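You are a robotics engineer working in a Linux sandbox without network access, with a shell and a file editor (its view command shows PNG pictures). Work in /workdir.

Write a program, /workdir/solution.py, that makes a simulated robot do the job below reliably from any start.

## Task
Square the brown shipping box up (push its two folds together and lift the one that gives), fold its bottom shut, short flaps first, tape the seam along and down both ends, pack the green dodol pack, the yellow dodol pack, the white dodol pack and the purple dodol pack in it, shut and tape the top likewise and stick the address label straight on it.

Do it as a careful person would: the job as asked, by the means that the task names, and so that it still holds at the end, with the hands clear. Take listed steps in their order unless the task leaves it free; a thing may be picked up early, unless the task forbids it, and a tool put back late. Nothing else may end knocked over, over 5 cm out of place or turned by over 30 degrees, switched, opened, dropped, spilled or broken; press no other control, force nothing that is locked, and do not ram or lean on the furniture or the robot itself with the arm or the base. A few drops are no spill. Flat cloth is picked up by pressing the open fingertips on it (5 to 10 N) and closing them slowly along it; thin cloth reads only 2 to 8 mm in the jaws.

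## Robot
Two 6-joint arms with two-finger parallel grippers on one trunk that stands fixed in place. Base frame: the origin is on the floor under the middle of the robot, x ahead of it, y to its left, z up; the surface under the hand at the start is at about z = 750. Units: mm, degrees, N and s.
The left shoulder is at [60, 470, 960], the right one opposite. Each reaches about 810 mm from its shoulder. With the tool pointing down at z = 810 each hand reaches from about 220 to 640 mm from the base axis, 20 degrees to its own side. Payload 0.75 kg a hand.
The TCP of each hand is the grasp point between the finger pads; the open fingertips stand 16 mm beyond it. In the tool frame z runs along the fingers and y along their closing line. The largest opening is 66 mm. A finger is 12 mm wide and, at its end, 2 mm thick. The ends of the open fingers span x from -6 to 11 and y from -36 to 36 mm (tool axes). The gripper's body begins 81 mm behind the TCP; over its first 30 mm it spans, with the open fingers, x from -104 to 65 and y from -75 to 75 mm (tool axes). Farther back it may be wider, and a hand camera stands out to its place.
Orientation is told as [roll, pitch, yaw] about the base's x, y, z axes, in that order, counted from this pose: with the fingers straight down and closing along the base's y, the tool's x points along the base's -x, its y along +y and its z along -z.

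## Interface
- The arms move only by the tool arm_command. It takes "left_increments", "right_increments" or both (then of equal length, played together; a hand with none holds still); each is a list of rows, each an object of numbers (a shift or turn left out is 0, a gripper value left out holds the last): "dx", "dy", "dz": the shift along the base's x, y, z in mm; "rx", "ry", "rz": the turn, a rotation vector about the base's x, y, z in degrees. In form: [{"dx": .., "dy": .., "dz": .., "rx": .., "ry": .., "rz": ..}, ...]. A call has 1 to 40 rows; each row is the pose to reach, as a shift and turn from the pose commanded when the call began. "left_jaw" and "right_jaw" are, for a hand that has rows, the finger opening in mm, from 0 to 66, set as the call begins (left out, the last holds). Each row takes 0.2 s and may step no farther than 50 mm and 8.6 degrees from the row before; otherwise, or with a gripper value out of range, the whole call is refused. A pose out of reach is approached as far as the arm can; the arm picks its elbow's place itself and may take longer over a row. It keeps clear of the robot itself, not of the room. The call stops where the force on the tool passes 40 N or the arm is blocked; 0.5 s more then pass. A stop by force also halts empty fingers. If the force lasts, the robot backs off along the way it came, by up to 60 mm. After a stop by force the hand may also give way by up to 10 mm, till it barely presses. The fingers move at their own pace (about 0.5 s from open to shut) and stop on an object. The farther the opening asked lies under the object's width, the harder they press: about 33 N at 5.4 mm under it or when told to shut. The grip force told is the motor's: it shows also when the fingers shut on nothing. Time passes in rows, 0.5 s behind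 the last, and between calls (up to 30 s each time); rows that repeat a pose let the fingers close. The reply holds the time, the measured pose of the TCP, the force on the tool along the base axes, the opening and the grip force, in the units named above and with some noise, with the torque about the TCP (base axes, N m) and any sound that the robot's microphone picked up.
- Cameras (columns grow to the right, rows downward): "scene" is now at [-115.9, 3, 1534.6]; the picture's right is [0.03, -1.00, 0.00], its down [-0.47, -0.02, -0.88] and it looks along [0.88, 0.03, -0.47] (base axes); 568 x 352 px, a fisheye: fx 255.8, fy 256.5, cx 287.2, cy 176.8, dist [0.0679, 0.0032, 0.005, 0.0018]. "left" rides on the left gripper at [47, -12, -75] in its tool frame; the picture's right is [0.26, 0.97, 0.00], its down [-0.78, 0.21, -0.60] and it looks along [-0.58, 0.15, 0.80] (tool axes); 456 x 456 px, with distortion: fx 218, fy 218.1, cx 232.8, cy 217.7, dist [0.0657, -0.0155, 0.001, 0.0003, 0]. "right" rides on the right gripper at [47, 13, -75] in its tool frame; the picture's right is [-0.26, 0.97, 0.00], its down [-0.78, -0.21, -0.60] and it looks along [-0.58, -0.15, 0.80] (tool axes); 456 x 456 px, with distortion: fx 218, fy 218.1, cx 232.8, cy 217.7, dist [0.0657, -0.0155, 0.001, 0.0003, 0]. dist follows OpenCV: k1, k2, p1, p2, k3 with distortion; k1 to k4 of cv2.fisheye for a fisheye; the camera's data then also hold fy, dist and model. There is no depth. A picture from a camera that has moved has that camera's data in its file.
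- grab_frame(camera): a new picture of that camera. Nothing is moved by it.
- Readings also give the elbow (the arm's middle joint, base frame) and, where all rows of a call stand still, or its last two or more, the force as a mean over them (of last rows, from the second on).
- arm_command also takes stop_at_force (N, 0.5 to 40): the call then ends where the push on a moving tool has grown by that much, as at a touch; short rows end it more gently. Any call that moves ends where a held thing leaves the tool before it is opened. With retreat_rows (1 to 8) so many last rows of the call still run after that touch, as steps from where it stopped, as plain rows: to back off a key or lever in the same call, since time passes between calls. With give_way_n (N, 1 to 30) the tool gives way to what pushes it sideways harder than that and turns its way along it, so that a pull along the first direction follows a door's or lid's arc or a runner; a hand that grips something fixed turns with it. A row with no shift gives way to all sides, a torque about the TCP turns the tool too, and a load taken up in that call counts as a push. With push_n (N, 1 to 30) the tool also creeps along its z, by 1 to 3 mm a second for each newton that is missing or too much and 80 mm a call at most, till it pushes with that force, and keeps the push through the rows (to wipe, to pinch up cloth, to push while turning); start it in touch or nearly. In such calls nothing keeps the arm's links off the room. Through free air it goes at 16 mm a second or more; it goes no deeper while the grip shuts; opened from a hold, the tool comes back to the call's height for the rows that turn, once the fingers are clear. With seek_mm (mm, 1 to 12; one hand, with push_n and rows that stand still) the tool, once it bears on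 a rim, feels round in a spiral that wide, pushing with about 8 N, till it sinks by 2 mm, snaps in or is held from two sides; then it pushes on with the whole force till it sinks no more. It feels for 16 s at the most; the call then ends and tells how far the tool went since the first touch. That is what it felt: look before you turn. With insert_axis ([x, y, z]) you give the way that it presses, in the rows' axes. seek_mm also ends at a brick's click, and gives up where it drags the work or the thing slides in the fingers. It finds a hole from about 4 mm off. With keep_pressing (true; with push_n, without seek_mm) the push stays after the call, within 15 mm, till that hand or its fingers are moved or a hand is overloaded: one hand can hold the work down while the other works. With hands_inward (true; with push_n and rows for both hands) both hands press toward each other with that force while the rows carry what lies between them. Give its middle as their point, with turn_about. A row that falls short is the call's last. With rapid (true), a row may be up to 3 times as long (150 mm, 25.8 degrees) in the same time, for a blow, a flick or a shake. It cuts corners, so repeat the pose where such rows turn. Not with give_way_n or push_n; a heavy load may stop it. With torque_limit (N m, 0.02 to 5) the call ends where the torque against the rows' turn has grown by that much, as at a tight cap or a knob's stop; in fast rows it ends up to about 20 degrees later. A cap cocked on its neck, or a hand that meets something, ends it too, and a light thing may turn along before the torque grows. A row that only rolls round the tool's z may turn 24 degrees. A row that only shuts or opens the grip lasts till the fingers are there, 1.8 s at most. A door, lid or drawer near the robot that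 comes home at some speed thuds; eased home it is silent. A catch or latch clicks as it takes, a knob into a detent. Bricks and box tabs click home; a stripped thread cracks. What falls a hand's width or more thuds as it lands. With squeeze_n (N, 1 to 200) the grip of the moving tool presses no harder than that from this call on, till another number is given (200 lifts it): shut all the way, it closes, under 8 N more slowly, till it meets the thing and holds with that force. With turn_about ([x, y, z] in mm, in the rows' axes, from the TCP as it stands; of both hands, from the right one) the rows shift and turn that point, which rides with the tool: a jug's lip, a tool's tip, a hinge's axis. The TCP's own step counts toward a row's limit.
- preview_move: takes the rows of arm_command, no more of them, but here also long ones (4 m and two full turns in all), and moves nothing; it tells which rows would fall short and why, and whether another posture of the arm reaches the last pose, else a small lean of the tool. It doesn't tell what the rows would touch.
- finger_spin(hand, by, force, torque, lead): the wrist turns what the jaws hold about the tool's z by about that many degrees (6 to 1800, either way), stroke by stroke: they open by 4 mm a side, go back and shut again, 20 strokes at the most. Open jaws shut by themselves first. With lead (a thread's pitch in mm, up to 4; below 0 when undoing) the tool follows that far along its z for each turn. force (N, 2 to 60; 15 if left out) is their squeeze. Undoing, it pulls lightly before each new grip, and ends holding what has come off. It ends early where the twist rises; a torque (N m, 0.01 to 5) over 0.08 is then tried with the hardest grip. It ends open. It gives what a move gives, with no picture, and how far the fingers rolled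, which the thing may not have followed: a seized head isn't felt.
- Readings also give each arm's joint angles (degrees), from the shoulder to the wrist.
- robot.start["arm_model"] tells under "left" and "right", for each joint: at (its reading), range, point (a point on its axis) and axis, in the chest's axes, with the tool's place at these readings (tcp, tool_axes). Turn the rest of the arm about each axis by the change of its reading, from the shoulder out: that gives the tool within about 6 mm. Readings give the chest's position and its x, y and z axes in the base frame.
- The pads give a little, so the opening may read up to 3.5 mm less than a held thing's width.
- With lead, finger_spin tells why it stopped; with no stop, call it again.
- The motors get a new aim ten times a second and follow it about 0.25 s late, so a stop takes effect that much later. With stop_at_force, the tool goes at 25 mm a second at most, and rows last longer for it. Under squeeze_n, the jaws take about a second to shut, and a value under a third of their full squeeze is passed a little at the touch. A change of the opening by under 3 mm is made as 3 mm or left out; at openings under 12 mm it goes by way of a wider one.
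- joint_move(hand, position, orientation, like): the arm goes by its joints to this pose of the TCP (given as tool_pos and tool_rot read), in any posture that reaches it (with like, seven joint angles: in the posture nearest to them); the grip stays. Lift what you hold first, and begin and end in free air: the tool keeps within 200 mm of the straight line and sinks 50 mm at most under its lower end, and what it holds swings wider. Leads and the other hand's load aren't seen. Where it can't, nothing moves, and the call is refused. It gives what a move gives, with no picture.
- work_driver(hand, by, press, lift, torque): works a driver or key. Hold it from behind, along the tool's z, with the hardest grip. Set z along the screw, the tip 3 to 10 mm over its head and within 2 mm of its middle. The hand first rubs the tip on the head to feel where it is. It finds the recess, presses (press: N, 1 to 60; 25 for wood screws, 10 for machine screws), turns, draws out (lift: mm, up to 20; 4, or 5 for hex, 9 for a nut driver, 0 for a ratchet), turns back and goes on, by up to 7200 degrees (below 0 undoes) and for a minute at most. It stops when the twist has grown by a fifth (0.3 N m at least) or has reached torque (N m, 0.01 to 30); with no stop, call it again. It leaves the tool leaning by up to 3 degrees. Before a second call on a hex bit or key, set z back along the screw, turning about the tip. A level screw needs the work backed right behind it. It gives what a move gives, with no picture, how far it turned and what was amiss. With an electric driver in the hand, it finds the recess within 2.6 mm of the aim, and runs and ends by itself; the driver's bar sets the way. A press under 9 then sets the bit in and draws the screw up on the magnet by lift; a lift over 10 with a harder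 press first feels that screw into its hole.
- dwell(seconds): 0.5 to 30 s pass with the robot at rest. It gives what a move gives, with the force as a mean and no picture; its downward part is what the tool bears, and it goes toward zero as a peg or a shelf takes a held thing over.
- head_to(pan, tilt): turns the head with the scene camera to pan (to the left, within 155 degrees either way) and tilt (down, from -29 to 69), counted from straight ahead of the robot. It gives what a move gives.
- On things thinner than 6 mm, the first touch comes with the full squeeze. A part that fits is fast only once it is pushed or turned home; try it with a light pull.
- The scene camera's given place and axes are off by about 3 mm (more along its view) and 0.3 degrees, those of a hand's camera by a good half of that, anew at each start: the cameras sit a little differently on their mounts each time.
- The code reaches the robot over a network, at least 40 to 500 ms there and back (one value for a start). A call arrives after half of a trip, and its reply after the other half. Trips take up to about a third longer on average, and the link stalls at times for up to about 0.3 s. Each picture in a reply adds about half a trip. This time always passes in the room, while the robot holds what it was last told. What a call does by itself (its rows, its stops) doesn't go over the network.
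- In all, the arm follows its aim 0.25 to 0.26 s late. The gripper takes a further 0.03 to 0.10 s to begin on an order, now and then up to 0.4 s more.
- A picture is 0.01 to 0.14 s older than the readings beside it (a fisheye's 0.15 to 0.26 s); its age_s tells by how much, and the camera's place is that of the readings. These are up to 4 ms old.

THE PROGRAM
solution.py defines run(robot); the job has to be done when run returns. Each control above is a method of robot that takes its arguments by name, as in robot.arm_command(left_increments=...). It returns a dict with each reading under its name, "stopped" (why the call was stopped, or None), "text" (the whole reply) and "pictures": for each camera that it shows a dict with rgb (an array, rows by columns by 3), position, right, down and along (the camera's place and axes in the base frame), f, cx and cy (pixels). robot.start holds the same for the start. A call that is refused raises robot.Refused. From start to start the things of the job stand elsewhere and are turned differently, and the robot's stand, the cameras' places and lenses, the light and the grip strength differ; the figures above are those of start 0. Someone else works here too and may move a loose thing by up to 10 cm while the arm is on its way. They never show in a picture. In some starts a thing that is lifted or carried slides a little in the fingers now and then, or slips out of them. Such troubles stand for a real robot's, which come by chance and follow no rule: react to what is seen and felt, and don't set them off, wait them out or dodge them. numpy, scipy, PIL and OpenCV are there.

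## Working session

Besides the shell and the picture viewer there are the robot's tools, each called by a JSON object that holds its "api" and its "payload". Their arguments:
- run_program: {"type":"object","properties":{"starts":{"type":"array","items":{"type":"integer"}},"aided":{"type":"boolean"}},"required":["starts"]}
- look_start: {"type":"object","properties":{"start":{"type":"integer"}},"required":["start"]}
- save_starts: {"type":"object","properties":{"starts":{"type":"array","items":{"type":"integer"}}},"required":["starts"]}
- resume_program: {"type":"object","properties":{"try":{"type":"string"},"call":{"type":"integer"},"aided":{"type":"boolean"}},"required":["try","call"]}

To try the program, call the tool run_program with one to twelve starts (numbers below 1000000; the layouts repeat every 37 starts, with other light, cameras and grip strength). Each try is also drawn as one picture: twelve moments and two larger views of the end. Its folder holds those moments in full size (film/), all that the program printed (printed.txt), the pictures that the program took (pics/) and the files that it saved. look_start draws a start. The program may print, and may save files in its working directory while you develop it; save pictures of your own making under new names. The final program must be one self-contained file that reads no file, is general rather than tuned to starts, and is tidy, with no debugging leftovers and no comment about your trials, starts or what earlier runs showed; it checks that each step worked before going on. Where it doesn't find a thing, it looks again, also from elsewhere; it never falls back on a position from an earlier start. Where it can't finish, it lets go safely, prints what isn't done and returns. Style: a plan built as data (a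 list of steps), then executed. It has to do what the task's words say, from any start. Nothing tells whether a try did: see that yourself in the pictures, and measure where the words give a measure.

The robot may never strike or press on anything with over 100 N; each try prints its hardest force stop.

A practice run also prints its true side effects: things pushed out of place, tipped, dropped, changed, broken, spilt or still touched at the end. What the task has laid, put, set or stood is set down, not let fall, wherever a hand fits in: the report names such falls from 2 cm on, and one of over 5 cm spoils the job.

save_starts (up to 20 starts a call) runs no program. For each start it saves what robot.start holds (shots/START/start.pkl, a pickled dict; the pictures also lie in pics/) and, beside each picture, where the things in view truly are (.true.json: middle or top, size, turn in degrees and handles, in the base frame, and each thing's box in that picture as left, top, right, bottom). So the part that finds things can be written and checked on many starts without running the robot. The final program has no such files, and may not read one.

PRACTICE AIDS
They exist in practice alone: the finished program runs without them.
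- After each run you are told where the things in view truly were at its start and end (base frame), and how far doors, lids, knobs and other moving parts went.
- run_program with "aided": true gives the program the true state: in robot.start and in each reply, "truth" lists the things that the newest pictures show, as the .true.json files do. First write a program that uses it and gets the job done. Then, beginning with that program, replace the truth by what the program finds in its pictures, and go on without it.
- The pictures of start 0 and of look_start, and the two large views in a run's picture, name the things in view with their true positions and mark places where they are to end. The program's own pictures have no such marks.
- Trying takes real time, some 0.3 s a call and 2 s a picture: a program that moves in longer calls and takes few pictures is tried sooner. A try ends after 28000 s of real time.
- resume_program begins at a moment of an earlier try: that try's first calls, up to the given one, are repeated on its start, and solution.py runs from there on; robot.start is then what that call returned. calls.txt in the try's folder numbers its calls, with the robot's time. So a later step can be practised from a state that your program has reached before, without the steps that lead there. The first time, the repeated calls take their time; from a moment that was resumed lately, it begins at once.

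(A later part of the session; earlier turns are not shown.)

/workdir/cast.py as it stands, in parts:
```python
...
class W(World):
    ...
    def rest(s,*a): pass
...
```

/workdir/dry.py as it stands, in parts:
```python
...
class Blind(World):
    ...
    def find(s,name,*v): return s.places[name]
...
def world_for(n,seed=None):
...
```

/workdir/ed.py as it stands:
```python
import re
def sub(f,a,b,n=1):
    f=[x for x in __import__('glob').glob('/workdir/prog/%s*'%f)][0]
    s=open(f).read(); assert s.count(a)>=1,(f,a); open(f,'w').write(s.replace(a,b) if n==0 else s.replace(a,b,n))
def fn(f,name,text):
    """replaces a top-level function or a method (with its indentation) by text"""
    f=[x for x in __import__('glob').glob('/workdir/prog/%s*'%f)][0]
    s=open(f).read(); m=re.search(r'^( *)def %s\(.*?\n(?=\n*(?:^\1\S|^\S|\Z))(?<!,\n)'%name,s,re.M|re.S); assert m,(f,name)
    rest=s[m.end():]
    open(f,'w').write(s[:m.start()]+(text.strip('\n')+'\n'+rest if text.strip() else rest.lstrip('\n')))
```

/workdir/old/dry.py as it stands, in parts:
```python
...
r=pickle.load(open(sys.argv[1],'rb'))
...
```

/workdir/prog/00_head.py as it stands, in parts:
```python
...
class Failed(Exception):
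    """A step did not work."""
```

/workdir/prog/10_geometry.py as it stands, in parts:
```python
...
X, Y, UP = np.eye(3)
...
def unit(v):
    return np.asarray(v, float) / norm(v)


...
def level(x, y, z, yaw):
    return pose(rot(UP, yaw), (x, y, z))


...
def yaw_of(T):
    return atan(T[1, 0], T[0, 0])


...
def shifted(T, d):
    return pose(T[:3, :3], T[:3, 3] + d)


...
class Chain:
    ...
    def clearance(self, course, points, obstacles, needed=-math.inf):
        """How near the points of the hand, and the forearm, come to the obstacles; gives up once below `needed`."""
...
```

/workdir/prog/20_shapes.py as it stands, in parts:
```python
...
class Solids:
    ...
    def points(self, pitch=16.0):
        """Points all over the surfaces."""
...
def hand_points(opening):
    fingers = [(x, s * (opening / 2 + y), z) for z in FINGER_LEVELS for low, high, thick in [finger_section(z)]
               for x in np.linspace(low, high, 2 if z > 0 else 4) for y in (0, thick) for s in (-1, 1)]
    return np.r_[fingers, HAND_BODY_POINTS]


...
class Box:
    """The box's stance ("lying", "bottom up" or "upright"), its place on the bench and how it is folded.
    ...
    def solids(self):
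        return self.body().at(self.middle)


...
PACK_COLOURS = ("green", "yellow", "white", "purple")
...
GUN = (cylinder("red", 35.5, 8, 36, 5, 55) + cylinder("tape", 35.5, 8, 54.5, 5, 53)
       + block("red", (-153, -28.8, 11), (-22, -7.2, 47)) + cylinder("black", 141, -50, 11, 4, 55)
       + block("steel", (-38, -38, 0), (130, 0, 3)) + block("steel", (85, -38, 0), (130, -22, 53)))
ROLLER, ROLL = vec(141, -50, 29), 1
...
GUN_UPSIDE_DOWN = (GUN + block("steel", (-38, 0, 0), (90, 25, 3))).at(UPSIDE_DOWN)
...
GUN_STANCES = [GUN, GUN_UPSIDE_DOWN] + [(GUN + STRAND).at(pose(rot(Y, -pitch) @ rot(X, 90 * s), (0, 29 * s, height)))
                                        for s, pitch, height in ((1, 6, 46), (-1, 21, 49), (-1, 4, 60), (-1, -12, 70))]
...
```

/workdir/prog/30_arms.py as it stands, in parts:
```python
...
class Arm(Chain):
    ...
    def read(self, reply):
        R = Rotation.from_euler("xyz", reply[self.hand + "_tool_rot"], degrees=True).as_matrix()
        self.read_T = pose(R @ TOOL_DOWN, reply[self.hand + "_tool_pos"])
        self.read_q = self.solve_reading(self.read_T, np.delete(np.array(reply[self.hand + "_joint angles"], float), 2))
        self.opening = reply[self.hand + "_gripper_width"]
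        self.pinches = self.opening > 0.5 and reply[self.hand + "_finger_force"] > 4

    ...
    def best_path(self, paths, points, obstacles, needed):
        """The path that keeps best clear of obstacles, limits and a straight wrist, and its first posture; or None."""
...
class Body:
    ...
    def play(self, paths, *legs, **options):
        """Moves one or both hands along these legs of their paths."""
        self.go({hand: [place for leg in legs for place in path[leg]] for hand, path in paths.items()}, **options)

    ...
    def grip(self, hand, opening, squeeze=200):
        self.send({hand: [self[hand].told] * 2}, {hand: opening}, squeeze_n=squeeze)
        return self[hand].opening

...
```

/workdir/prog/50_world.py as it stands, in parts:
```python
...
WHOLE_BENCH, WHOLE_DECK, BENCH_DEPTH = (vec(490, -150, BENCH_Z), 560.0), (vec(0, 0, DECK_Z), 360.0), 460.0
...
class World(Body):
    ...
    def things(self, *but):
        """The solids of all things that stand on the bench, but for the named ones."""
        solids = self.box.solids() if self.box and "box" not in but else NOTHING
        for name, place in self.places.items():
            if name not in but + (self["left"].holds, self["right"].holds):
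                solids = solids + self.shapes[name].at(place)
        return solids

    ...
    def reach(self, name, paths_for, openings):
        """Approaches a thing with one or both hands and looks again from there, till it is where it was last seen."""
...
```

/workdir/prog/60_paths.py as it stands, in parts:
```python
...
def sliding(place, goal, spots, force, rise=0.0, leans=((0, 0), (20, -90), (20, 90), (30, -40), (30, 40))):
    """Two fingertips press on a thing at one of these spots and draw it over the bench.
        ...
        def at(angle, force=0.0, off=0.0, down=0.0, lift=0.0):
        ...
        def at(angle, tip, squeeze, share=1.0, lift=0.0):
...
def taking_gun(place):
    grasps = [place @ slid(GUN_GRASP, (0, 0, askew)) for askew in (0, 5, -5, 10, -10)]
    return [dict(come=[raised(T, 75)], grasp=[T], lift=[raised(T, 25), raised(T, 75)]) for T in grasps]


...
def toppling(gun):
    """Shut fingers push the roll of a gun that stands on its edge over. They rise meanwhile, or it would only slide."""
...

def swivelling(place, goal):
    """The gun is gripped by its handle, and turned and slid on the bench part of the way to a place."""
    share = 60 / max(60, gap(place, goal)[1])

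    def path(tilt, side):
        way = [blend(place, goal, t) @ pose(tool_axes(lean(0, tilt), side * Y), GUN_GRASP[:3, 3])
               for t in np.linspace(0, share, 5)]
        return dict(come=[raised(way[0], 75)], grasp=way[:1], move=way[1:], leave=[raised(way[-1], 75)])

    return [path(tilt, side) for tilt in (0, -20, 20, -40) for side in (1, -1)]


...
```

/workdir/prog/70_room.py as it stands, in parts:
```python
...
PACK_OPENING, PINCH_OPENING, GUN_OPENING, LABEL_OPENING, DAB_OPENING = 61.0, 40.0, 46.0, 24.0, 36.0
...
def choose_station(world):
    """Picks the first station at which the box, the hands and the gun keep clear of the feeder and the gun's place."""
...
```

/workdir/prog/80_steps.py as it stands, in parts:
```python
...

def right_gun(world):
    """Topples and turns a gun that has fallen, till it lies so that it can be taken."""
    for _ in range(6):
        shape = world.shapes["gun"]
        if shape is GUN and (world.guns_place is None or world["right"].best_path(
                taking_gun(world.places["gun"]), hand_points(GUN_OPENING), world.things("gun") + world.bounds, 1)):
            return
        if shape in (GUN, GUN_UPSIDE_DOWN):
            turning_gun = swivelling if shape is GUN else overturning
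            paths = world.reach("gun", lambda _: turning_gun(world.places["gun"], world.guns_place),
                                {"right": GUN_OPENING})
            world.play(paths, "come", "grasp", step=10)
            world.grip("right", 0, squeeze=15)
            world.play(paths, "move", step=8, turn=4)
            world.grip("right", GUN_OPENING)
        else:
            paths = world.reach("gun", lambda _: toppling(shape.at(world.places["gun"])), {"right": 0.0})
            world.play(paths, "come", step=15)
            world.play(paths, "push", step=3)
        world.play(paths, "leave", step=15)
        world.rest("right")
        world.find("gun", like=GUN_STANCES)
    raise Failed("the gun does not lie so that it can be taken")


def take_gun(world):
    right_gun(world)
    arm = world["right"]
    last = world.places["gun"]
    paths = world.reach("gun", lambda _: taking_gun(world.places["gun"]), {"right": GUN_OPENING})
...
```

```bash
cd /workdir && ls runs | grep "^121" ; d=$(ls -d runs/121*95); ls $d; cat $d/printed.txt; sed -n 440,500p $d/calls.txt | cut -c1-170; cat exp/gun2.py; cat bd.sh; cat prog/96_devrun.py
```

```text
121_start1001
121_start1011
121_start1030
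121_start1056
121_start1071
121_start95
calls.txt
film
film.png
pics
printed.txt
solution.py
Trying to shut and tape the top: a move was stopped: stopped in row 4 (right hand): the held thing left the tool; the commanded pose is now the measured one.
Trying to shut and tape the top: the right hand has no room or no reach at the gun.
Trying to shut and tape the top: the right hand has no room or no reach at the gun.
Trying to shut and tape the top: the right hand has no room or no reach at the gun.
Trying to shut and tape the top: the right hand has no room or no reach at the gun.
Trying to shut and tape the top: the right hand has no room or no reach at the gun.
Trying to shut and tape the top: the right hand has no room or no reach at the gun.
Trying to shut and tape the top: the right hand has no room or no reach at the gun.
Not done: shut and tape the top; lay the label on the lid; press the label down
440 1305.8 s arm_command
441 1307.3 s arm_command
442 1315.2 s arm_command
443 1315.3 s grab_frame
444 1322.2 s arm_command
445 1322.3 s grab_frame
446 1329.2 s arm_command
447 1331.0 s arm_command
448 1339.7 s arm_command
449 1340.9 s arm_command
450 1342.4 s arm_command
451 1350.5 s arm_command
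452 1350.6 s grab_frame
453 1355.5 s joint_move
454 1356.3 s joint_move
455 1364.6 s arm_command
456 1364.8 s grab_frame
457 1384.6 s arm_command
458 1386.0 s arm_command
459 1393.1 s arm_command
460 1393.2 s grab_frame
461 1393.5 s grab_frame
462 1393.8 s grab_frame
463 1395.9 s arm_command
464 1401.2 s arm_command
465 1402.7 s arm_command
466 1418.3 s dwell
467 1423.6 s arm_command
468 1425.8 s arm_command
469 1429.1 s arm_command
470 1430.0 s joint_move
471 1430.8 s joint_move
472 1439.2 s arm_command
473 1447.4 s arm_command
474 1447.5 s grab_frame
475 1467.6 s arm_command
476 1474.7 s arm_command
477 1474.8 s grab_frame
478 1475.1 s grab_frame
479 1475.4 s grab_frame
480 1477.7 s arm_command
481 1482.9 s arm_command
482 1484.4 s arm_command
483 1500.0 s dwell
484 1505.2 s arm_command
485 1507.5 s arm_command
486 1510.7 s arm_command
487 1511.6 s joint_move
488 1512.5 s joint_move
489 1520.8 s arm_command
490 1529.1 s arm_command
491 1529.2 s grab_frame
492 1549.2 s arm_command
493 1556.3 s arm_command
494 1556.4 s grab_frame
495 1556.7 s grab_frame
496 1557.0 s grab_frame
497 1559.1 s arm_command
498 1564.4 s arm_command
499 1565.8 s arm_command
500 1581.5 s dwell

def gun_truth():
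    x = TRUTH["red tape gun"]; return "T%s y%.0f t%.0f" % (np.round(x["centre"]).astype(int), x["yaw"], x.get("tilt", 0))
def before(world):
    f = World.find
    def g(self, name, *a, **k):
        f(self, name, *a, **k)
        if name == "gun" and k.get("like"): print(" [%d s%d %.0f %.0f %.0f %s]" % (len(RECORD) - 1, [s is self.shapes["gun"] for s in GUN_STANCES].index(True), *self.places["gun"][:2, 3], yaw_of(self.places["gun"]), gun_truth()), end="")
    World.find = g
    world.find("gun"); world.guns_place = home = world.places["gun"]; arm = world["right"]
    for kind in KINDS:
        print("\n", kind, end=":")
        try:
            if kind[0] == "flip":
                goal = level(500, -380, BENCH_Z, kind[1])
                def path(side):
                    def at(gun, tilt, slope):
                        handle = apply(gun, (-110, -18, 29)) + 260 * (1 - cos(slope)) * gun[:3, 0]
                        return pose(tool_axes(lean(yaw_of(gun), tilt), side * gun[:3, 1]), handle + 260 * sin(slope) * UP)
                    up = [at(world.places["gun"], 25, s) for s in range(0, 76, 15)]; down = [at(goal @ UPSIDE_DOWN, 35, s) for s in range(75, -1, -15)]
                    return dict(come=[raised(up[0], 75)], grasp=up[:1], move=up[1:] + [raised(blend(up[-1], down[0], t), 75) for t in np.linspace(0, 1, 7)] + down, leave=[raised(down[-1], 75)])
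                paths = world.reach("gun", lambda _: [path(1), path(-1)], {"right": GUN_OPENING})
                world.play(paths, "come", "grasp", step=10); world.grip("right", 0, squeeze=15); world.play(paths, "move", step=8, turn=4); world.look("scene")
                world.grip("right", GUN_OPENING); world.play(paths, "leave", step=15)
            else:
                take_gun(world)
                opts = [dict(come=[raised(T, 60)], put=[T]) for h in range(45, 160, 8) for dy in (0, 20, -20, 40, -40, 70, -70) for T in [level(kind[3], kind[4], BENCH_Z + h, kind[2] + dy) @ pose(rot(X, kind[1])) @ pose(None, (0, 0, -29)) @ inv(arm.in_hand)]]
                for o in opts:
                    if arm.best_path([o], arm.points(), world.things("gun") + world.room, 1): break
                print("h%.0f" % ((o["put"][0] @ arm.in_hand @ (0, 0, 29, 1))[2] - BENCH_Z), end="")
                paths = {"right": world.approach("right", [o], but="gun")}
                world.play(paths, "come", "put", step=8); world.grip("right", 66); world.wait(2); arm.hold(None); world.places["gun"] = level(440, -380, BENCH_Z, 0)
        except Failed as e: print("setup", e, end="")
        for world.attempt in (1, 2, 3):
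            try: take_stock(world); return_gun(world); world.rest("right"); world.look("scene"); print(" OK", gun_truth(), said(world), end=""); break
            except Failed as e: print(" F@%d" % (len(RECORD) - 1), str(e)[:70], end="")
        else: save_state(world, 70); return
KINDS = [("roll", -85, 20, 370, -430), ("roll", -90, 10, 380, -420), ("roll", -95, 30, 360, -440)]
#!/bin/bash
# dev build: bd.sh FIRST UPTO [run whose state FIRST is loaded] [extra file]
cd /workdir
{ cat prog/[0-8]*.py prog/90_*.py prog/95_debug.py prog/96_devrun.py
  echo; echo "FIRST, UPTO, VERBOSE, TRIES = $1, $2, ${V:-1}, ${T:-2}"
  if [ -n "$3" ] && [ "$3" != - ]; then printf 'STATE = "/workdir/runs/%s/state%02d.pkl"\n' $3 ${S:-$1}; else echo "STATE = None"; fi
  [ -n "$4" ] && cat $4; } > solution.py
python3 -m py_compile solution.py && echo built; if [ -n "$3" ] && [ "$3" != - ]; then python3 at.py $3 ${S:-$1}; fi


def run(robot):
    world = World(Recorder(robot))
    if STATE:
        load_state(world, STATE)
        for arm in world.arms.values(): arm.read(world.reply)
    look = World.find_box
    def find_box(self, *a, **k):
        try: return look(self, *a, **k)
        finally:
            if VERBOSE: print("   ", len(RECORD) - 1, box_report(self))
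    World.find_box = find_box
    find = World.find
    def find_thing(self, name, *a, **k):
        find(self, name, *a, **k); T = self.places[name]; P = true_place(name)
        if VERBOSE and self.station is not None and P is not None and (norm(T[:2, 3] - P[:2, 3]) > 7 or abs(wrap(yaw_of(T) - yaw_of(P), 180)) > 3): print("   ", len(RECORD) - 1, name, place_error(T, P, 180))
        return T
    World.find = find_thing
    slide_ = slide_box
    def slide_noted(w, goal, paths):
        if VERBOSE: print("    slide", list(paths), "to %.0f %.0f %.0f" % (*goal[:2, 3], yaw_of(goal)))
        slide_(w, goal, paths)
    globals()["slide_box"] = slide_noted
    in_hand = World.find_in_hand
    def find_in_hand(self, hand, *a):
        H = self[hand].in_hand; in_hand(self, hand, *a); D = self[hand].in_hand @ inv(H)
        if VERBOSE: print("   ", len(RECORD) - 1, "in hand", self[hand].holds, rotvec(D[:3, :3]), D[:3, 3])
    World.find_in_hand = find_in_hand
    depth_ = roller_depth; seen = [None]
    def noted_depth(w):
        d = depth_(w); t = true_box()
        if seen[0] != len(RECORD) and re.search(r"heard:.*rip", w.reply["text"]):
            seen[0] = len(RECORD); T = ""
            if t and "red tape gun" in TRUTH:
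                lid = level(*t[0][:2, 3], t[0][2, 3] + 51.5, wrap(yaw_of(t[0]) + 26, 180) - 26); T = "T%.0f" % -apply(inv(lid) @ true_gun(w), (141, -48, 0))[2]
            print("[d%.0f%s]" % (d, T), end="")
        return d
    globals()["roller_depth"] = noted_depth
    in_place = World.in_place
    def noted_place(self, name, view):
        ok = in_place(self, name, view)
        if not ok: print("[%d %s moved]" % (len(RECORD) - 1, name[0]), end="")
        return ok
    World.in_place = noted_place
    try:
        if "before" in globals(): before(world)
        for index, (task, *actions) in list(enumerate(PLAN))[FIRST:UPTO]:
            t = time.process_time(); world.box_may_be = []
            for attempt in range(TRIES):
                try:
                    world.attempt = attempt
                    if attempt: take_stock(world)
                    for action in actions: action(world)
                    break
                except Failed as e:
                    print("FAILED %d@%d" % (index, len(RECORD) - 1), re.sub(r"stopped in |the force on the tool passed its limit |[(;] ?the (readings|commanded).*", "", str(e)), *["%s" % f.name for f in traceback.extract_tb(e.__traceback__)[1:3]], said(world)); save_state(world, 80 + index); world.sounds.clear()
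                    for c in ("scene", "left", "right"): world.look(c)
                    print("   ", box_report(world))
            else: return
            if VERBOSE: print(index, task, "call", len(RECORD) - 1, "t %.0f" % world.reply["time_s"], said(world))
            elif attempt or world.sounds or index == 15: print("%d@%d" % (index, len(RECORD) - 1), said(world), end="; ")
            world.sounds.clear(); save_state(world, index + 1)
        if "after" in globals(): after(world)
    except Exception: traceback.print_exc(file=sys.stdout)
```

```bash
cd /workdir && grep -n "GUN" prog/20_shapes.py; grep -n "def gun_shape" -A32 prog/20_shapes.py; ls runs/121_start95/pics | sed -n '100,400p' | tr '\n' ' '; cat dry.py | head -60; cat at.py
```

```text
207:GUN = (cylinder("red", 35.5, 8, 36, 5, 55) + cylinder("tape", 35.5, 8, 54.5, 5, 53)
212:GUN_UPSIDE_DOWN = (GUN + block("steel", (-38, 0, 0), (90, 25, 3))).at(UPSIDE_DOWN)
215:GUN_STANCES = [GUN, GUN_UPSIDE_DOWN] + [(GUN + STRAND).at(pose(rot(Y, -pitch) @ rot(X, 90 * s), (0, 29 * s, height)))
218:SHAPES.update(feeder=FEEDER + LABEL.at(LABEL_ON_FEEDER), gun=GUN, label=LABEL)
193_right.png 194_scene.json 194_scene.png 202_scene.json 202_scene.png 207_left.json 207_left.png 208_right.json 208_right.png 209_scene.json 209_scene.png 215_scene.json 215_scene.png 219_right.json 219_right.png 220_scene.json 220_scene.png 228_scene.json 228_scene.png 233_left.json 233_left.png 234_right.json 234_right.png 235_scene.json 235_scene.png 246_right.json 246_right.png 250_scene.json 250_scene.png 252_scene.json 252_scene.png 253_right.json 253_right.png 262_scene.json 262_scene.png 263_right.json 263_right.png 267_scene.json 267_scene.png 268_right.json 268_right.png 288_right.json 288_right.png 291_scene.json 291_scene.png 293_right.json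 293_right.png 299_left.json 299_left.png 300_right.json 300_right.png 301_scene.json 301_scene.png 311_scene.json 311_scene.png 315_right.json 315_right.png 316_scene.json 316_scene.png 324_scene.json 324_scene.png 329_left.json 329_left.png 330_right.json 330_right.png 331_scene.json 331_scene.png 338_scene.json 338_scene.png 341_left.json 341_left.png 343_left.json 343_left.png 345_left.json 345_left.png 350_left.json 350_left.png 351_scene.json 351_scene.png 357_left.json 357_left.png 359_left.json 359_left.png 361_left.json 361_left.png 363_left.json 363_left.png 367_left.json 367_left.png 368_scene.json 368_scene.png 374_left.json 374_left.png 377_left.json 377_left.png 379_left.json 379_left.png 381_left.json 381_left.png 383_left.json 383_left.png 385_left.json 385_left.png 387_left.json 387_left.png 392_left.json 392_left.png 393_scene.json 393_scene.png 399_left.json 399_left.png 401_left.json 401_left.png 403_left.json 403_left.png 405_left.json 405_left.png 410_left.json 410_left.png 411_scene.json 411_scene.png 417_left.json 417_left.png 421_left.json 421_left.png 422_right.json 422_right.png 423_scene.json 423_scene.png 431_left.json 431_left.png 432_scene.json 432_scene.png 438_right.json 438_right.png 439_scene.json 439_scene.png 449_right.json 449_right.png 453_scene.json 453_scene.png 455_scene.json 455_scene.png 456_right.json 456_right.png 463_scene.json 463_scene.png 467_left.json 467_left.png 468_right.json 468_right.png 469_scene.json 469_scene.png 479_right.json 479_right.png 481_scene.json 481_scene.png 488_scene.json 488_scene.png 492_scene.json 492_scene.png 496_left.json 496_left.png 497_right.json 497_right.png 498_scene.json 498_scene.png 510_scene.json 510_scene.png 513_left.json 513_left.png 514_right.json 514_right.png 515_scene.json 515_scene.png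 527_scene.json 527_scene.png 530_left.json 530_left.png 531_right.json 531_right.png 532_scene.json 532_scene.png 544_scene.json 544_scene.png 547_left.json 547_left.png 548_right.json 548_right.png 549_scene.json 549_scene.png 561_scene.json 561_scene.png 564_left.json 564_left.png 565_right.json 565_right.png 566_scene.json 566_scene.png 578_scene.json 578_scene.png 581_left.json 581_left.png 582_right.json 582_right.png 583_scene.json 583_scene.png #!/usr/bin/env python3
# dry.py STARTS...: runs the plan on a purely kinematic robot; things are where the program takes them to be
import sys; sys.path.insert(0,'/workdir')
import warnings; warnings.simplefilter("ignore")
import dev
from dev import *
exec(compile(open('/workdir/prog/90_run.py').read(),'90_run.py','exec'),vars(dev))
class Fake:
    class Refused(Exception): pass
    def __init__(s,n):
        r=pickle.load(open('/workdir/shots/%d/start.pkl'%n,'rb'))
        s.state=dict(r,stopped=None,text=''); s.start=dict(s.state); s.calls=0
        A={h:Arm(h,r) for h in SIDE}; s.C={h:Chain(h) for h in SIDE}
        s.T={h:A[h].read_T for h in SIDE}; s.q={h:A[h].read_q for h in SIDE}; s.world=None
    def out(s,dt):
        s.state['time_s']+=dt; s.calls+=1
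        for h in SIDE:
            q=s.world[h].aim_q; T=s.C[h].tool(q)
            s.state[h+'_tool_pos']=list(T[:3,3]); s.state[h+'_tool_rot']=list(Rotation.from_matrix(T[:3,:3]@TOOL_DOWN).as_euler('xyz',degrees=True)); s.state[h+'_joint angles']=list(np.insert(q,2,0))
        return dict(s.state)
    def arm_command(s,**a):
        for h in SIDE:
            if h+'_jaw' in a:
                f=sys._getframe(5).f_code.co_name
                s.state[h+'_gripper_width']=a[h+'_jaw'] or {'take_pack':47.4,'take_gun':21.7,'carry_box':3}.get(f,0)
        return s.out(0.7+0.2*max(len(a.get(h+'_increments',[])) for h in SIDE))
    def joint_move(s,**a): return s.out(2)
    def head_to(s,**a): return s.out(1)
    def dwell(s,seconds): return s.out(seconds)
class Blind(World):
    def look(s,c): return None
    def viewings(s,near,views): return [[None]]
    def find(s,name,*v): return s.places[name]
    def find_box(s,*v,like=()):
        if like: s.box=like[0]
        return s.box
    def find_in_hand(s,*a): pass
    def follow_box(s): pass
    def call(s,name,**a):
        r=super().call(name,**a)
        if sys._getframe(3).f_code.co_name=='listening': s.sounds+=['rip']
        return r
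    def in_place(s,*a): return True
dev.tape_shows=lambda *a: True; dev.share_of=lambda *a: 1.0; dev.fit_edges=lambda v,m,g,*a: (g,np.array([[50,50]]))
def table(n):
    L=layout(n); t=things(n)
    f=L['feeder'][:3,3]; ys=[L[c][1,3] for c in PACK_COLOURS]
    return TABLES.get(n%37,(230 if L['flat'][0,3]<465 else 278, max(ys)+50))
TABLES=json.load(open('/workdir/tables.json')) if os.path.exists('/workdir/tables.json') else {}
TABLES={int(k):v for k,v in TABLES.items()}
def world_for(n,seed=None):
    L=layout(n); near,left=table(n)[:2]
    if 'gun' not in L: g=table(n)[2:]; L['gun']=level(g[0],g[1],750,g[2])
    f=Fake(n%37); w=Blind(f); f.world=w
    for h in SIDE: w.swing(h,REST)
    w.box=Box('lying',L.pop('flat'),2.0); w.places=L; w.near_edge=near
    x,y=BENCH_MAP[...,0],BENCH_MAP[...,1]; g=L['gun']
    bare=np.uint8((x>near)&(y<left)&(y>g[1,3]-(70))&(x<near+440))
    w.bare=cv2.distanceTransform(bare,cv2.DIST_L2,5)*MAP_PITCH
    w.walls=STAND+block("wall",(near+BENCH_DEPTH,-1500,700),(1200,900,1100))
#!/usr/bin/env python3
# at.py RUN STATE: the number in calls.txt at which that state was saved
import sys; sys.path.insert(0,'/workdir')
from dev import *
run,state=sys.argv[1],int(sys.argv[2])
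with open(f'/workdir/runs/{run}/state%02d.pkl'%state,'rb') as f: calls=Unpickler(f).load()[0]
log=records(run); lines=[l.split() for l in open(f'/workdir/runs/{run}/calls.txt') if l[0].isdigit()]
print('resume',run,'call',int(lines[-1][0])-(len(log)-calls), lines[-1-(len(log)-calls)], log[calls-1][0])
```

```bash
cd /workdir && cat prog/30_arms.py
```

```text
# ---------------------------------------------------------------- moving soft arms accurately

SAG = vec(1.0, 0.19, 0.10, 0.7, 0.4, 1.5)
FRICTION = vec(0.19, 0.62, 0.25, 0.24, 0.33, 0.30)
FRICTION_PER_LOAD = vec(0, 0.07, 0.11, 0, 0, 0)
ROW_KEYS = ("dx", "dy", "dz", "rx", "ry", "rz")
REST, WORKING = vec(-10, -15, 85, 0, 95, 0), vec(35, 20, 85, 0, 75, 35)
NO_LOAD = (0.0, np.zeros(3))
WIDE_OPEN = 66.0


class Arm(Chain):
    """One arm: its calibration, what it holds, what it was last told and the joint angles it truly has."""

    def __init__(self, hand, reply):
        super().__init__(hand)
        self.nominal, self.offsets, self.mount = Chain(hand), np.zeros(6), np.eye(4)
        self.push, self.heading, self.bias = np.zeros(3), np.zeros(6), np.zeros((2, 6))
        self.read(reply)
        self.hold(None)
        self.told, self.aim_q = self.read_T, self.q

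    def read(self, reply):
        R = Rotation.from_euler("xyz", reply[self.hand + "_tool_rot"], degrees=True).as_matrix()
        self.read_T = pose(R @ TOOL_DOWN, reply[self.hand + "_tool_pos"])
        self.read_q = self.solve_reading(self.read_T, np.delete(np.array(reply[self.hand + "_joint angles"], float), 2))
        self.opening = reply[self.hand + "_gripper_width"]
        self.pinches = self.opening > 0.5 and reply[self.hand + "_finger_force"] > 4

    def solve_reading(self, T, joints):
        q = self.nominal.nearest(T, joints)
        return q if q is not None and np.abs(q - joints).max() < 1.5 else joints

    def adjust(self, offsets, shift, mount):
        """Sets the calibration. The readings are about right in the middle of the work space, but for `shift`."""
        self.aim_q = self.aim_q + offsets - self.offsets
        self.offsets, self.mount = offsets, mount
        drift = self.nominal.tool(WORKING + offsets)[:3, 3] - self.nominal.tool(WORKING)[:3, 3]
        self.shoulder = self.nominal.shoulder - drift + shift

    @property
    def q(self):
        return self.read_q + self.offsets

    @property
    def T(self):
        return self.tool(self.q)

    @property
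    def aim(self):
        return self.tool(self.aim_q)

    def solids(self, q=None):
        T, elbow, wrist = self.forward(self.q if q is None else q)
        return hand_solids(self.opening).at(T) + link(elbow, wrist, 32) + link(self.shoulder, elbow, 36)

    def points(self):
        """Points of the hand and of what it holds, in the tool's frame."""
        return np.r_[hand_points(self.opening), self.held.points() if self.held else np.zeros((0, 3))]

    def hold(self, name, in_hand=None):
        """Notes what the hand holds, if anything, and its pose in the tool's frame."""
        self.holds, self.in_hand, self.width = name, in_hand, self.opening
        self.held, self.load, self.tip = None, NO_LOAD, TIP
        if name:
            self.held = SHAPES[name].at(in_hand)
            self.load = (MASSES.get(name, 0.0), self.held.middles[0])

    @property
    def has_hold(self):
        return abs(self.opening - self.width) < 5

    def best_path(self, paths, points, obstacles, needed):
        """The path that keeps best clear of obstacles, limits and a straight wrist, and its first posture; or None."""
        found = []
        for rank, path in enumerate(paths):
            for course in self.courses(whole(path)):
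                ease = min(15, *map(joint_margin, course)) + min(20, *(abs(q[4]) for q in course))
                found.append((ease - rank - np.abs(course[0] - self.aim_q).sum() / 50, path, course))
        best = (-math.inf, None)
        for ease, path, course in sorted(found, key=lambda option: -option[0]):
            if ease + 20 > best[0]:
                room = self.clearance(course, points, obstacles, needed)
                if room >= needed and ease + min(room, 20) > best[0]:
                    best = (ease + min(room, 20), (path, course[0]))
        return best[1]

    def order(self, q, push):
        """The pose to tell the robot so that the joints come to rest at q, sag and friction allowed for."""
        self.heading = np.clip(self.heading + 2.5 * (q - self.aim_q), -1, 1)
        self.aim_q, self.push = q, push
        torques = self.torques(q, self.load, push, self.tip)
        told = q - self.offsets - SAG * torques + self.heading * (FRICTION + FRICTION_PER_LOAD * np.abs(torques))
        told += (self.bias[0] * (1 - self.heading) + self.bias[1] * (1 + self.heading)) / 2
        return self.nominal.tool(np.clip(told, JOINT_LOW - (0, 0, 3, 0, 0, 0) + 0.5, JOINT_HIGH - 0.5))

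    def ways_out(self, q, obstacles, margin):
        """Straight moves from a posture into free air that come no nearer to anything; the shortest first."""
        T, points = self.tool(q), self.points()
        nearest = self.clearance([q], points, obstacles)
        found = [[]] if nearest >= margin else []
        home = unit((self.shoulder - T[:3, 3]) * (1, 1, 0))
        for back, up, homeward in ((0, 50, 0), (50, 0, 0), (0, 0, 60), (40, 60, 0), (0, 120, 0), (110, 0, 0),
                                   (0, 100, 70), (0, 200, 0), (0, 180, 140)):
            course = self.follow(along([T, shifted(backed(T, back), UP * up + home * homeward)], 15), q)
            if (course and self.clearance(course[-1:], points, obstacles) >= margin
                    and self.clearance(course, points, obstacles) >= min(nearest, margin) - 2):
                found.append(course)
        return found

    def free_course(self, goal, obstacles, margin):
        """Joint angles that lead to a posture clear of the obstacles, or None."""
        start, points, rng = self.aim_q, self.points(), np.random.default_rng(0)
        outs, ins = self.ways_out(start, obstacles, margin), self.ways_out(goal, obstacles, margin)
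        pairs = sorted(itertools.product(range(len(outs)), range(len(ins))), key=sum)
        tries = [(i, j, None) for i, j in pairs[:12]] + [(i, j, REST) for i, j in pairs[:6]]
        tries += [(i, j, None) for i, j in pairs[12:]]
        tries += [(*pairs[rng.integers(len(pairs))], (start + goal) / 2 + rng.normal((-10, -15, 0, 0, 0, 0), 25))
                  for _ in range(150 if pairs else 0)]
        for i, j, via in tries:
            if via is not None and joint_margin(via) < 3:
                continue
            stops = [([start] + outs[i])[-1]] + ([] if via is None else [via]) + [([goal] + ins[j])[-1]]
            middle = [q for a, b in zip(stops, stops[1:]) for q in joint_line(a, b)]
            if self.clearance(middle[1::2] + middle[::2], points, obstacles, margin - 1) >= margin - 1:
                return outs[i] + middle + ([goal] + ins[j])[-2::-1]
        return None


def joint_line(a, b):
    """Closely spaced joint angles from one posture to another."""
    turn = np.abs(b - a)
    steps = max(turn @ vec(11, 10, 8, 3.5, 3.5, 1.5) / 45, turn[3:].sum() / 9, 1)
    return list(np.linspace(a, b, math.ceil(steps) + 1)[1:])


class Body:
    """Both arms, moved in true coordinates."""

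    def __init__(self, robot):
        self.robot, self.reply = robot, robot.start
        self.arms = {hand: Arm(hand, robot.start) for hand in SIDE}
        self.sounds = []

    def __getitem__(self, hand):
        return self.arms[hand]

    def call(self, name, **arguments):
        try:
            self.reply = getattr(self.robot, name)(**arguments)
        except self.robot.Refused as refusal:
            raise Failed(f"the robot refused a move: {refusal}") from None
        for arm in self.arms.values():
            arm.read(self.reply)
        self.sounds += re.findall(r"\w+", " ".join(re.findall(r"heard:(.*)", self.reply["text"])))
        return self.reply["stopped"]

    def wait(self, seconds):
        for left in np.arange(seconds, 0, -30.0):
            self.call("dwell", seconds=min(left, 30))

    def send(self, told, jaws=None, **options):
        """Plays told poses. After a stop the arms take their place as their aim, and the move counts as failed."""
        rows = spaced({h: self[h].told for h in told}, told, 48, 8.3)
        for k in range(0, len(next(iter(rows.values()))), 40):
            arguments = dict(options, **{h + "_jaw": float(opening) for h, opening in (jaws or {}).items()})
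            for hand, places in rows.items():
                A, poses = self[hand].told, [T for T, _ in places[k:k + 40]]
                arguments[hand + "_increments"] = [
                    dict(zip(ROW_KEYS, map(float, np.r_[B[:3, 3] - A[:3, 3], rotvec(B[:3, :3] @ A[:3, :3].T)])))
                    for B in poses]
                self[hand].told = poses[-1]
            stopped = self.call("arm_command", **arguments)
            short = re.findall(r"the arm would meet [^;]*|out of reach", self.reply["text"])
            if stopped or short:
                for hand in rows:
                    self.swing(hand, self[hand].q)
                raise Failed(f"a move was stopped: {stopped or short[-1]}")

    def go(self, paths, jaws=None, step=36.0, turn=7.0, hold=0, **options):
        """Moves one or both hands along straight lines through the given places."""
        rows = spaced({h: (self[h].aim, self[h].push) for h in paths}, paths, step, turn)
        rows = {h: places + places[-1:] * hold for h, places in rows.items()}
        solved = {h: self[h].follow([T for T, _ in places], self[h].aim_q, 1) for h, places in rows.items()}
        for hand, course in solved.items():
            if course is None:
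                raise Failed(f"the {hand} hand cannot follow a path to {rows[hand][-1][0][:3, 3].round()}")
        self.send({h: [self[h].order(q, push) for q, (_, push) in zip(solved[h], rows[h])] for h in rows},
                  jaws, **options)

    def play(self, paths, *legs, **options):
        """Moves one or both hands along these legs of their paths."""
        self.go({hand: [place for leg in legs for place in path[leg]] for hand, path in paths.items()}, **options)

    def listening(self, paths, leg, first=0):
        """Moves along a leg place by place, and at each one yields the sounds heard on the way there."""
        for places in zip(*(path[leg][first:] for path in paths.values())):
            before = len(self.sounds)
            self.go({hand: [place] for hand, place in zip(paths, places)}, step=4, turn=3)
            yield self.sounds[before:]

    def arrived(self, tolerance):
        """Whether both hands, in touch with something, got where they were sent."""
        return all(gap(arm.T, arm.aim)[0] < tolerance for arm in self.arms.values())

    def grip(self, hand, opening, squeeze=200):
        self.send({hand: [self[hand].told] * 2}, {hand: opening}, squeeze_n=squeeze)
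        return self[hand].opening

    def swing(self, hand, q):
        """Goes by the joints; this also makes the told pose known exactly."""
        arm = self[hand]
        arm.aim_q = arm.q
        arm.told = arm.order(q, np.zeros(3))
        angles = Rotation.from_matrix(arm.told[:3, :3] @ TOOL_DOWN).as_euler("xyz", degrees=True)
        return self.call("joint_move", hand=hand, position=arm.told[:3, 3].tolist(), orientation=angles.tolist(),
                         like=np.insert(q, 2, 0).tolist())

    def travel(self, hand, goal, obstacles):
        """Takes a hand through free air to a posture."""
        arm, other = self[hand], self[OTHER[hand]]
        obstacles = obstacles + other.solids().grown(8) + (other.held.at(other.T) if other.held else NOTHING)
        for margin in (25, 12):
            course = arm.free_course(goal, obstacles, margin)
            if course:
                break
        else:
            raise Failed(f"no free way for the {hand} hand to {arm.tool(goal)[:3, 3].round()}")
        # Rows cannot lead through a straight wrist, so that part goes by the joints, a few steps at a time.
        straight = [min(abs(a[4]), abs(b[4])) < 9 or a[4] * b[4] < 0 for a, b in zip([arm.aim_q] + course, course)]
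        for by_joints, part in itertools.groupby(zip(straight, course), key=lambda pair: pair[0]):
            part = [q for _, q in part]
            if not by_joints:
                self.send({hand: [arm.order(q, np.zeros(3)) for q in part]})
            elif any(self.swing(hand, q) for q in part[::-4][::-1]):
                self.swing(hand, arm.q)
                raise Failed(f"the {hand} hand was stopped on its way")
        self.settle(hand)

    def settle(self, *hands):
        """After a move in free air: learns from what error remains, for the moves to come."""
        for hand in hands:
            arm = self[hand]
            for _ in range(2):
                if gap(arm.T, arm.aim)[0] > 6:
                    self.wait(0.8)
            if gap(arm.T, arm.aim)[0] > 14 or np.abs(arm.aim_q - arm.q).max() > 25:
                self.swing(hand, arm.q)
                raise Failed(f"the {hand} hand did not get to its place")
            arm.bias += 0.5 * np.clip(arm.aim_q - arm.q, -0.5, 0.5) * [arm.heading < -0.8, arm.heading > 0.8]
```

View /workdir/runs/121_start95/pics/488_scene.png

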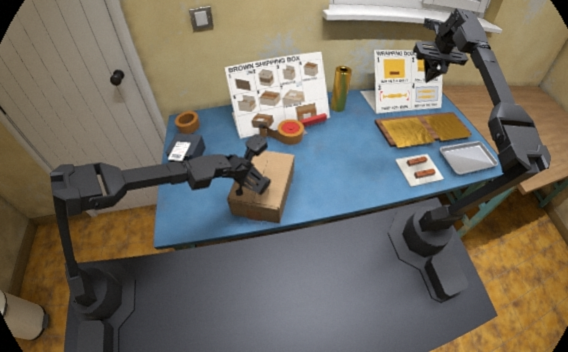

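```bash
cd /workdir && sed -n 196,222p prog/20_shapes.py; sed -n 60,110p dry.py; cat prog/70_room.py | sed -n 1,60p; ls runs/121_start95/pics/488*; cat tables.json | head -c 1500
```

```text
# A pack, the feeder and the gun have their frames on the bench under their middles; x is along the long side of a
# pack, into the feeder from its label's side, and toward the gun's roller.
PACK_SIZE = vec(85, 48, 36)
PACK_TOP = block("", (-36, -18, 36), (36, 18, 36.1)).points(5)
ON_ITS_SIDE = pose(rot(X, 90), (0, PACK_SIZE[2] / 2, PACK_SIZE[1] / 2))
PACK_COLOURS = ("green", "yellow", "white", "purple")
FEEDER = block("slate", (-45, -60, 0), (60, 60, 73.7)) + block("steel", (-58, -50, 70), (-45, 50, 74.4))
LABEL = block("white", (-45, -30, -0.2), (45, 30, 0.2))
LABEL_POINTS = LABEL.grown(vec(-6, -6, 0)).points(8)
LABEL_ON_FEEDER = pose(None, (-37, 0, 75))
GUN = (cylinder("red", 35.5, 8, 36, 5, 55) + cylinder("tape", 35.5, 8, 54.5, 5, 53)
       + block("red", (-153, -28.8, 11), (-22, -7.2, 47)) + cylinder("black", 141, -50, 11, 4, 55)
       + block("steel", (-38, -38, 0), (130, 0, 3)) + block("steel", (85, -38, 0), (130, -22, 53)))
ROLLER, ROLL = vec(141, -50, 29), 1
UPSIDE_DOWN = pose(rot(Y, -4) @ rot(X, 172), 56 * UP)
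GUN_UPSIDE_DOWN = (GUN + block("steel", (-38, 0, 0), (90, 25, 3))).at(UPSIDE_DOWN)
# On its edge, the gun also shows the tape that runs from the roll round the roller.
STRAND = cylinder("tape", 141, -50, 12.5, 5, 53) + block("tape", (-112, -1, 5), (0, 0, 53)).at(level(150, -42, 0, -49))
GUN_STANCES = [GUN, GUN_UPSIDE_DOWN] + [(GUN + STRAND).at(pose(rot(Y, -pitch) @ rot(X, 90 * s), (0, 29 * s, height)))
                                        for s, pitch, height in ((1, 6, 46), (-1, 21, 49), (-1, 4, 60), (-1, -12, 70))]
SHAPES = {colour: block(colour, PACK_SIZE * (-0.5, -0.5, 0), PACK_SIZE * (0.5, 0.5, 1)) for colour in PACK_COLOURS}
SHAPES.update(feeder=FEEDER + LABEL.at(LABEL_ON_FEEDER), gun=GUN, label=LABEL)
MASSES = dict(dict.fromkeys(PACK_COLOURS, 0.15), gun=0.4)


    w.walls=STAND+block("wall",(near+BENCH_DEPTH,-1500,700),(1200,900,1100))
    return w
if __name__=='__main__':
    log=[]
    def wrapf(name,fmt):
        g=getattr(dev,name)
        def h(*a,**k): log.append(fmt(*a,**k)); return g(*a,**k)
        setattr(dev,name,h)
    P=lambda T:'%.0f,%.0f,%.0f'%(T[0,3],T[1,3],yaw_of(T))
    wrapf('put_pack',lambda w,h,p:'%s:%s'%(h[0],w[h].holds[0]))
    pl=dev.plan_labelling
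    def pl2(w,b,s):
        r=pl(w,b,s)
        if r and not s: log.append('label %s %.0f %+.0f'%(r[0],atan(r[1][1,2],r[1][0,2]),r[1][2,1]))
        return r
    dev.plan_labelling=pl2
    wrapf('slide_pack',lambda w,n,g:'slide %s %s>%s'%(n,P(w.places[n]),P(g)))
    wrapf('slide_box',lambda w,g,p:'%s %s>%s'%(''.join(h[0] for h in p).upper(),P(w.box.place),P(g)))
    args=sys.argv[1:]; upto=None
    if args[0].startswith('-'): upto=int(args.pop(0)[1:])
    for n in (range(37) if args==['all'] else map(int,args)):
        w=world_for(n); log.clear(); t=time.time()
        for i,(name,*acts) in list(enumerate(dev.PLAN))[1:upto]:
            try: [a(w) for a in acts if a is not dev.calibrate]
            except Failed as e: log.append('FAILED %s: %s'%(name,e)); break
            if i==1: log.append('st %.0f,%.0f'%tuple(w.station[:2,3]))
            if i==3: log.append('sq '+P(w.box.place))
        print(n,*log,'t%.0f cpu%.0f'%(w.reply['time_s'],time.time()-t),flush=True)
# ---------------------------------------------------------------- making room on the bench

# Places for the box at which both hands can do all their work.
STATIONS = [level(x, y, BENCH_Z, -26) for x, y in ((385, -40), (370, -45), (370, -60), (355, -65), (355, -90))]
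FLARED = vec(-20, 0, -20, 0)
PACK_OPENING, PINCH_OPENING, GUN_OPENING, LABEL_OPENING, DAB_OPENING = 61.0, 40.0, 46.0, 24.0, 36.0
SQUARING_OPENINGS, SHORT_OPENINGS = {"left": 0.0, "right": WIDE_OPEN}, {"left": 30.0, "right": WIDE_OPEN}
LOOSENING_OPENINGS = [{"left": 0.0, "right": opening} for opening in (11.0, 7.0, 14.0, 4.0)]
LOOSE, AGAPE, SQUARE = 9.0, 40.0, 86.5
BOTH_OPEN = dict.fromkeys(SIDE, WIDE_OPEN)


def crosswise(station):
    """Where the box stands with a short flap toward each hand."""
    return level(station[0, 3] - 10, station[1, 3] - 30, BENCH_Z, -90)


def landing(station):
    return level(station[0, 3], station[1, 3] - 45, BENCH_Z, -120)


def swept(points, places):
    """The points near the bench that something passes on its way through these places."""
    cloud = np.concatenate([apply(T, points) for T in along(places, 20, 8)])
    return np.unique(np.round(cloud[cloud[:, 2] < BENCH_Z + 110] / 6) * 6, axis=0)


def box_zone(box, *places):
    return swept(box.shape().points(20), places)


def station_zone(station):
    """What the box and the hands pass, near the bench, from the box's standing up till it is packed."""
    box = Box("bottom up", station)
    return np.concatenate([box_zone(box, crosswise(station), station),
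                           box_zone(Box("upright", station), landing(station), station)]
                          + [swept(hand_points(WIDE_OPEN), whole(flipping(box, landing(station), hand)[0]))
                             for hand in SIDE])


def choose_station(world):
    """Picks the first station at which the box, the hands and the gun keep clear of the feeder and the gun's place."""
    gun = GUN.at(inv(GUN_GRASP)).points()
    for station in STATIONS:
        box = Box("upright", station, flaps=FLARED)
        zone = np.concatenate([station_zone(station), swept(gun, whole(taping(box, inv(GUN_GRASP))))]
                              + [swept(hand_points(WIDE_OPEN), whole(shutting_long(box, hand)[0])) for hand in SIDE])
        if world.things("box", *PACK_COLOURS).clearance(zone) > 22:
            world.station = station
            return
    raise Failed("there is no room on the bench to stand the box up")


def squaring_shift(world, box, spare):
    """How far the lying box has to go left while it is squared up; None where the hands lack room or reach."""
    fixed = world.things("box")

    def possible(hand, paths_for, opening):
        farther = box.but(place=world[hand].farther(box.place, spare))
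        return (any(world[hand].courses(whole(path), 4) for path in paths_for(farther))
runs/121_start95/pics/488_scene.json
runs/121_start95/pics/488_scene.png
{"0": [280, 210, 529.9569349857163, -561.8127971741678, -13.361059042552213], "1": [280, 310, 480.32221084228235, -429.20378564798364, 21.51022309110887], "2": [230, 160, 477.53086206137436, -584.2302063409601, 6.744999658616916], "3": [280, 260, 553.8057939030215, -479.04878675270805, -14.890459993194076], "4": [280, 260, 547.5923421270055, -525.9848654816722, 14.18621785719776], "5": [230, 260, 443.05244964820474, -476.2092646590068, 6.658448809963669], "6": [280, 210, 502.97695124299076, -552.6387667281405, -13.867213154181481], "7": [280, 310, 488.9426621199651, -437.7625351183822, 10.887580462970003], "8": [280, 310, 528.2308089185003, -454.979346744287, 24.888397431568443], "9": [280, 210, 557.4668271020984, -536.8674809311583, 11.018371050712652], "10": [280, 210, 534.0757384456753, -554.6647145612537, -9.59613979910355], "11": [280, 160, 536.7190672155266, -596.4787406514564, -2.5903249776417745], "12": [230, 260, 467.8668287065431, -474.63072993905996, 22.361740638249984], "13": [230, 260, 457.62361573672564, -493.70821015621436, -2.1252243569623133], "14": [280, 210, 526.5440024159757, -557.725326469572, 0.6647600211264493], "15": [230, 260, 500.22194816038336, -514.3705443879973, 9.927485787441697], "16": [280, 260, 485.7212274865908, -478.0413511407961, 16.483932299547334], "17": [230, 310, 448.1495554394362, -425.4109461513578, -12.657278607792225], "18": [280, 210, 505.88936484365286, -568.9832319863096, 3.013574665971479], "19": [280, 260, 542.7059416229836, -5
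```

```bash
cd /workdir && cat > e6.py <<'EOF'
from ed import *
sub('60', '''def swivelling(place, goal):''', '''def raking(shape, place, goal):
    """A gun that lies out of the hand's grasp is drawn toward a place by the top of its roll."""
    top = shape.middles[ROLL] + UP * (26 if shape in (GUN, GUN_UPSIDE_DOWN) else 54)
    nearer = shifted(place, 90 * unit(goal[:3, 3] - place[:3, 3]))
    return sliding(place, nearer, [top], 14, leans=itertools.product((15, 30, 45), (0, 40, 80, -40)))


def swivelling(place, goal):''')
fn('80','right_gun','''def right_gun(world):
    """Topples, draws near and turns a gun that has fallen, till it lies so that it can be taken."""
    def possible(paths, opening=GUN_OPENING):
        return world["right"].best_path(paths, hand_points(opening), world.things("gun") + world.bounds, 1)

    for _ in range(7):
        shape, place, home = world.shapes["gun"], world.places["gun"], world.guns_place
        if shape is GUN and (home is None or possible(taking_gun(place))):
            return
        flat, turning_gun = shape in (GUN, GUN_UPSIDE_DOWN), swivelling if shape is GUN else overturning
        if flat and possible(turning_gun(place, home)):
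            paths = world.reach("gun", lambda _: turning_gun(world.places["gun"], home), {"right": GUN_OPENING})
            world.play(paths, "come", "grasp", step=10)
            world.grip("right", 0, squeeze=15)
            world.play(paths, "move", step=8, turn=4)
            world.grip("right", GUN_OPENING)
        elif not flat and possible(toppling(shape.at(place)), 0.0):
            paths = world.reach("gun", lambda _: toppling(shape.at(world.places["gun"])), {"right": 0.0})
            world.play(paths, "come", step=15)
            world.play(paths, "push", step=3)
        else:
            paths = world.reach("gun", lambda _: raking(shape, world.places["gun"], home), {"right": 15.0})
            world.play(paths, "come", step=15)
            world.play(paths, "press", "draw", step=6)
        world.play(paths, "leave", step=15)
        world.rest("right")
        world.find("gun", like=GUN_STANCES)
    raise Failed("the gun does not lie so that it can be taken")
''')
EOF
PYTHONPATH=. python3 e6.py && grep -n "def lean" -A6 prog/10_geometry.py && grep -n "def shifted" -A4 prog/10_geometry.py && cat > t15.py <<'EOF'
import sys; sys.argv=sys.argv[:1]
exec(open('dry.py').read().split("if __name__")[0])
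w=world_for(21); print(w.near_edge, w.places['gun'][:3,3], yaw_of(w.places['gun']))
dev.choose_station(w); home=w.places['gun']; w.guns_place=home
for c in PACK_COLOURS: del w.places[c]
w.box=Box('upright',w.station); w.box.flaps[:]=90
arm=w['right']
def possible(paths, opening=GUN_OPENING):
    return arm.best_path(paths, hand_points(opening), w.things("gun") + w.bounds, 1)
for x,y,yaw in ((645,-200,88),(660,-200,88),(640,-200,95),(650,-100,88)):
    p=level(x,y,750,yaw); r=possible(raking(GUN,p,home),15.)
    print(x,y,yaw,bool(possible(taking_gun(p))),bool(possible(swivelling(p,home))),r and r[0]['press'][0][0][:3,2].round(2))
rng=np.random.default_rng(0); import collections; cnt=collections.Counter(); t=time.time()
while sum(cnt.values())<90:
    k=rng.choice([0,0,0,1,2,3,4]); shape=GUN_STANCES[k]; p=level(rng.uniform(400,680),rng.uniform(-450,0),750,rng.uniform(-180,180))
    pts=shape.at(p).points()
    if w.box.solids().clearance(pts)<2 or pts[:,0].max()>w.near_edge+BENCH_DEPTH+15: continue
    if k==0 and possible(taking_gun(p)): r='take'
    elif k<2 and possible((swivelling,overturning)[k](p,home)): r='turn'
    elif k>=2 and possible(toppling(shape.at(p)),0.): r='topple'
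    elif possible(raking(shape,p,home),15.): r='rake'
    else: r='none'; print(k,p[:2,3].round(),round(yaw_of(p)),shape.at(p).middles[ROLL].round())
    cnt[min(k,2),r]+=1
print(sorted(cnt.items()),time.time()-t)
EOF
python3 t15.py
```

```text
118:def lean(bearing, tilt):
119-    """The direction that leans from straight down toward a bearing."""
120-    return vec(cos(bearing) * sin(tilt), sin(bearing) * sin(tilt), -cos(tilt))
121-
122-
123-def tool_axes(along, closing):
124-    """Axes of a tool whose fingers point `along` and close as nearly as can be along `closing`."""
86:def shifted(T, d):
87-    return pose(T[:3, :3], T[:3, 3] + d)
88-
89-
90-def raised(T, height):
230 [ 475.4 -410.1  750. ] 11.879795118254377
645 -200 88 False False [ 0.4  0.3 -0.9]
660 -200 88 False False [ 0.5  0.  -0.9]
640 -200 95 False False [ 0.5  0.  -0.9]
650 -100 88 False False [ 0.5  0.5 -0.7]
[((np.int64(0), 'rake'), 5), ((np.int64(0), 'take'), 19), ((np.int64(0), 'turn'), 4), ((np.int64(1), 'rake'), 5), ((np.int64(1), 'turn'), 10), ((2, 'rake'), 13), ((2, 'topple'), 34)] 2.565814256668091
```

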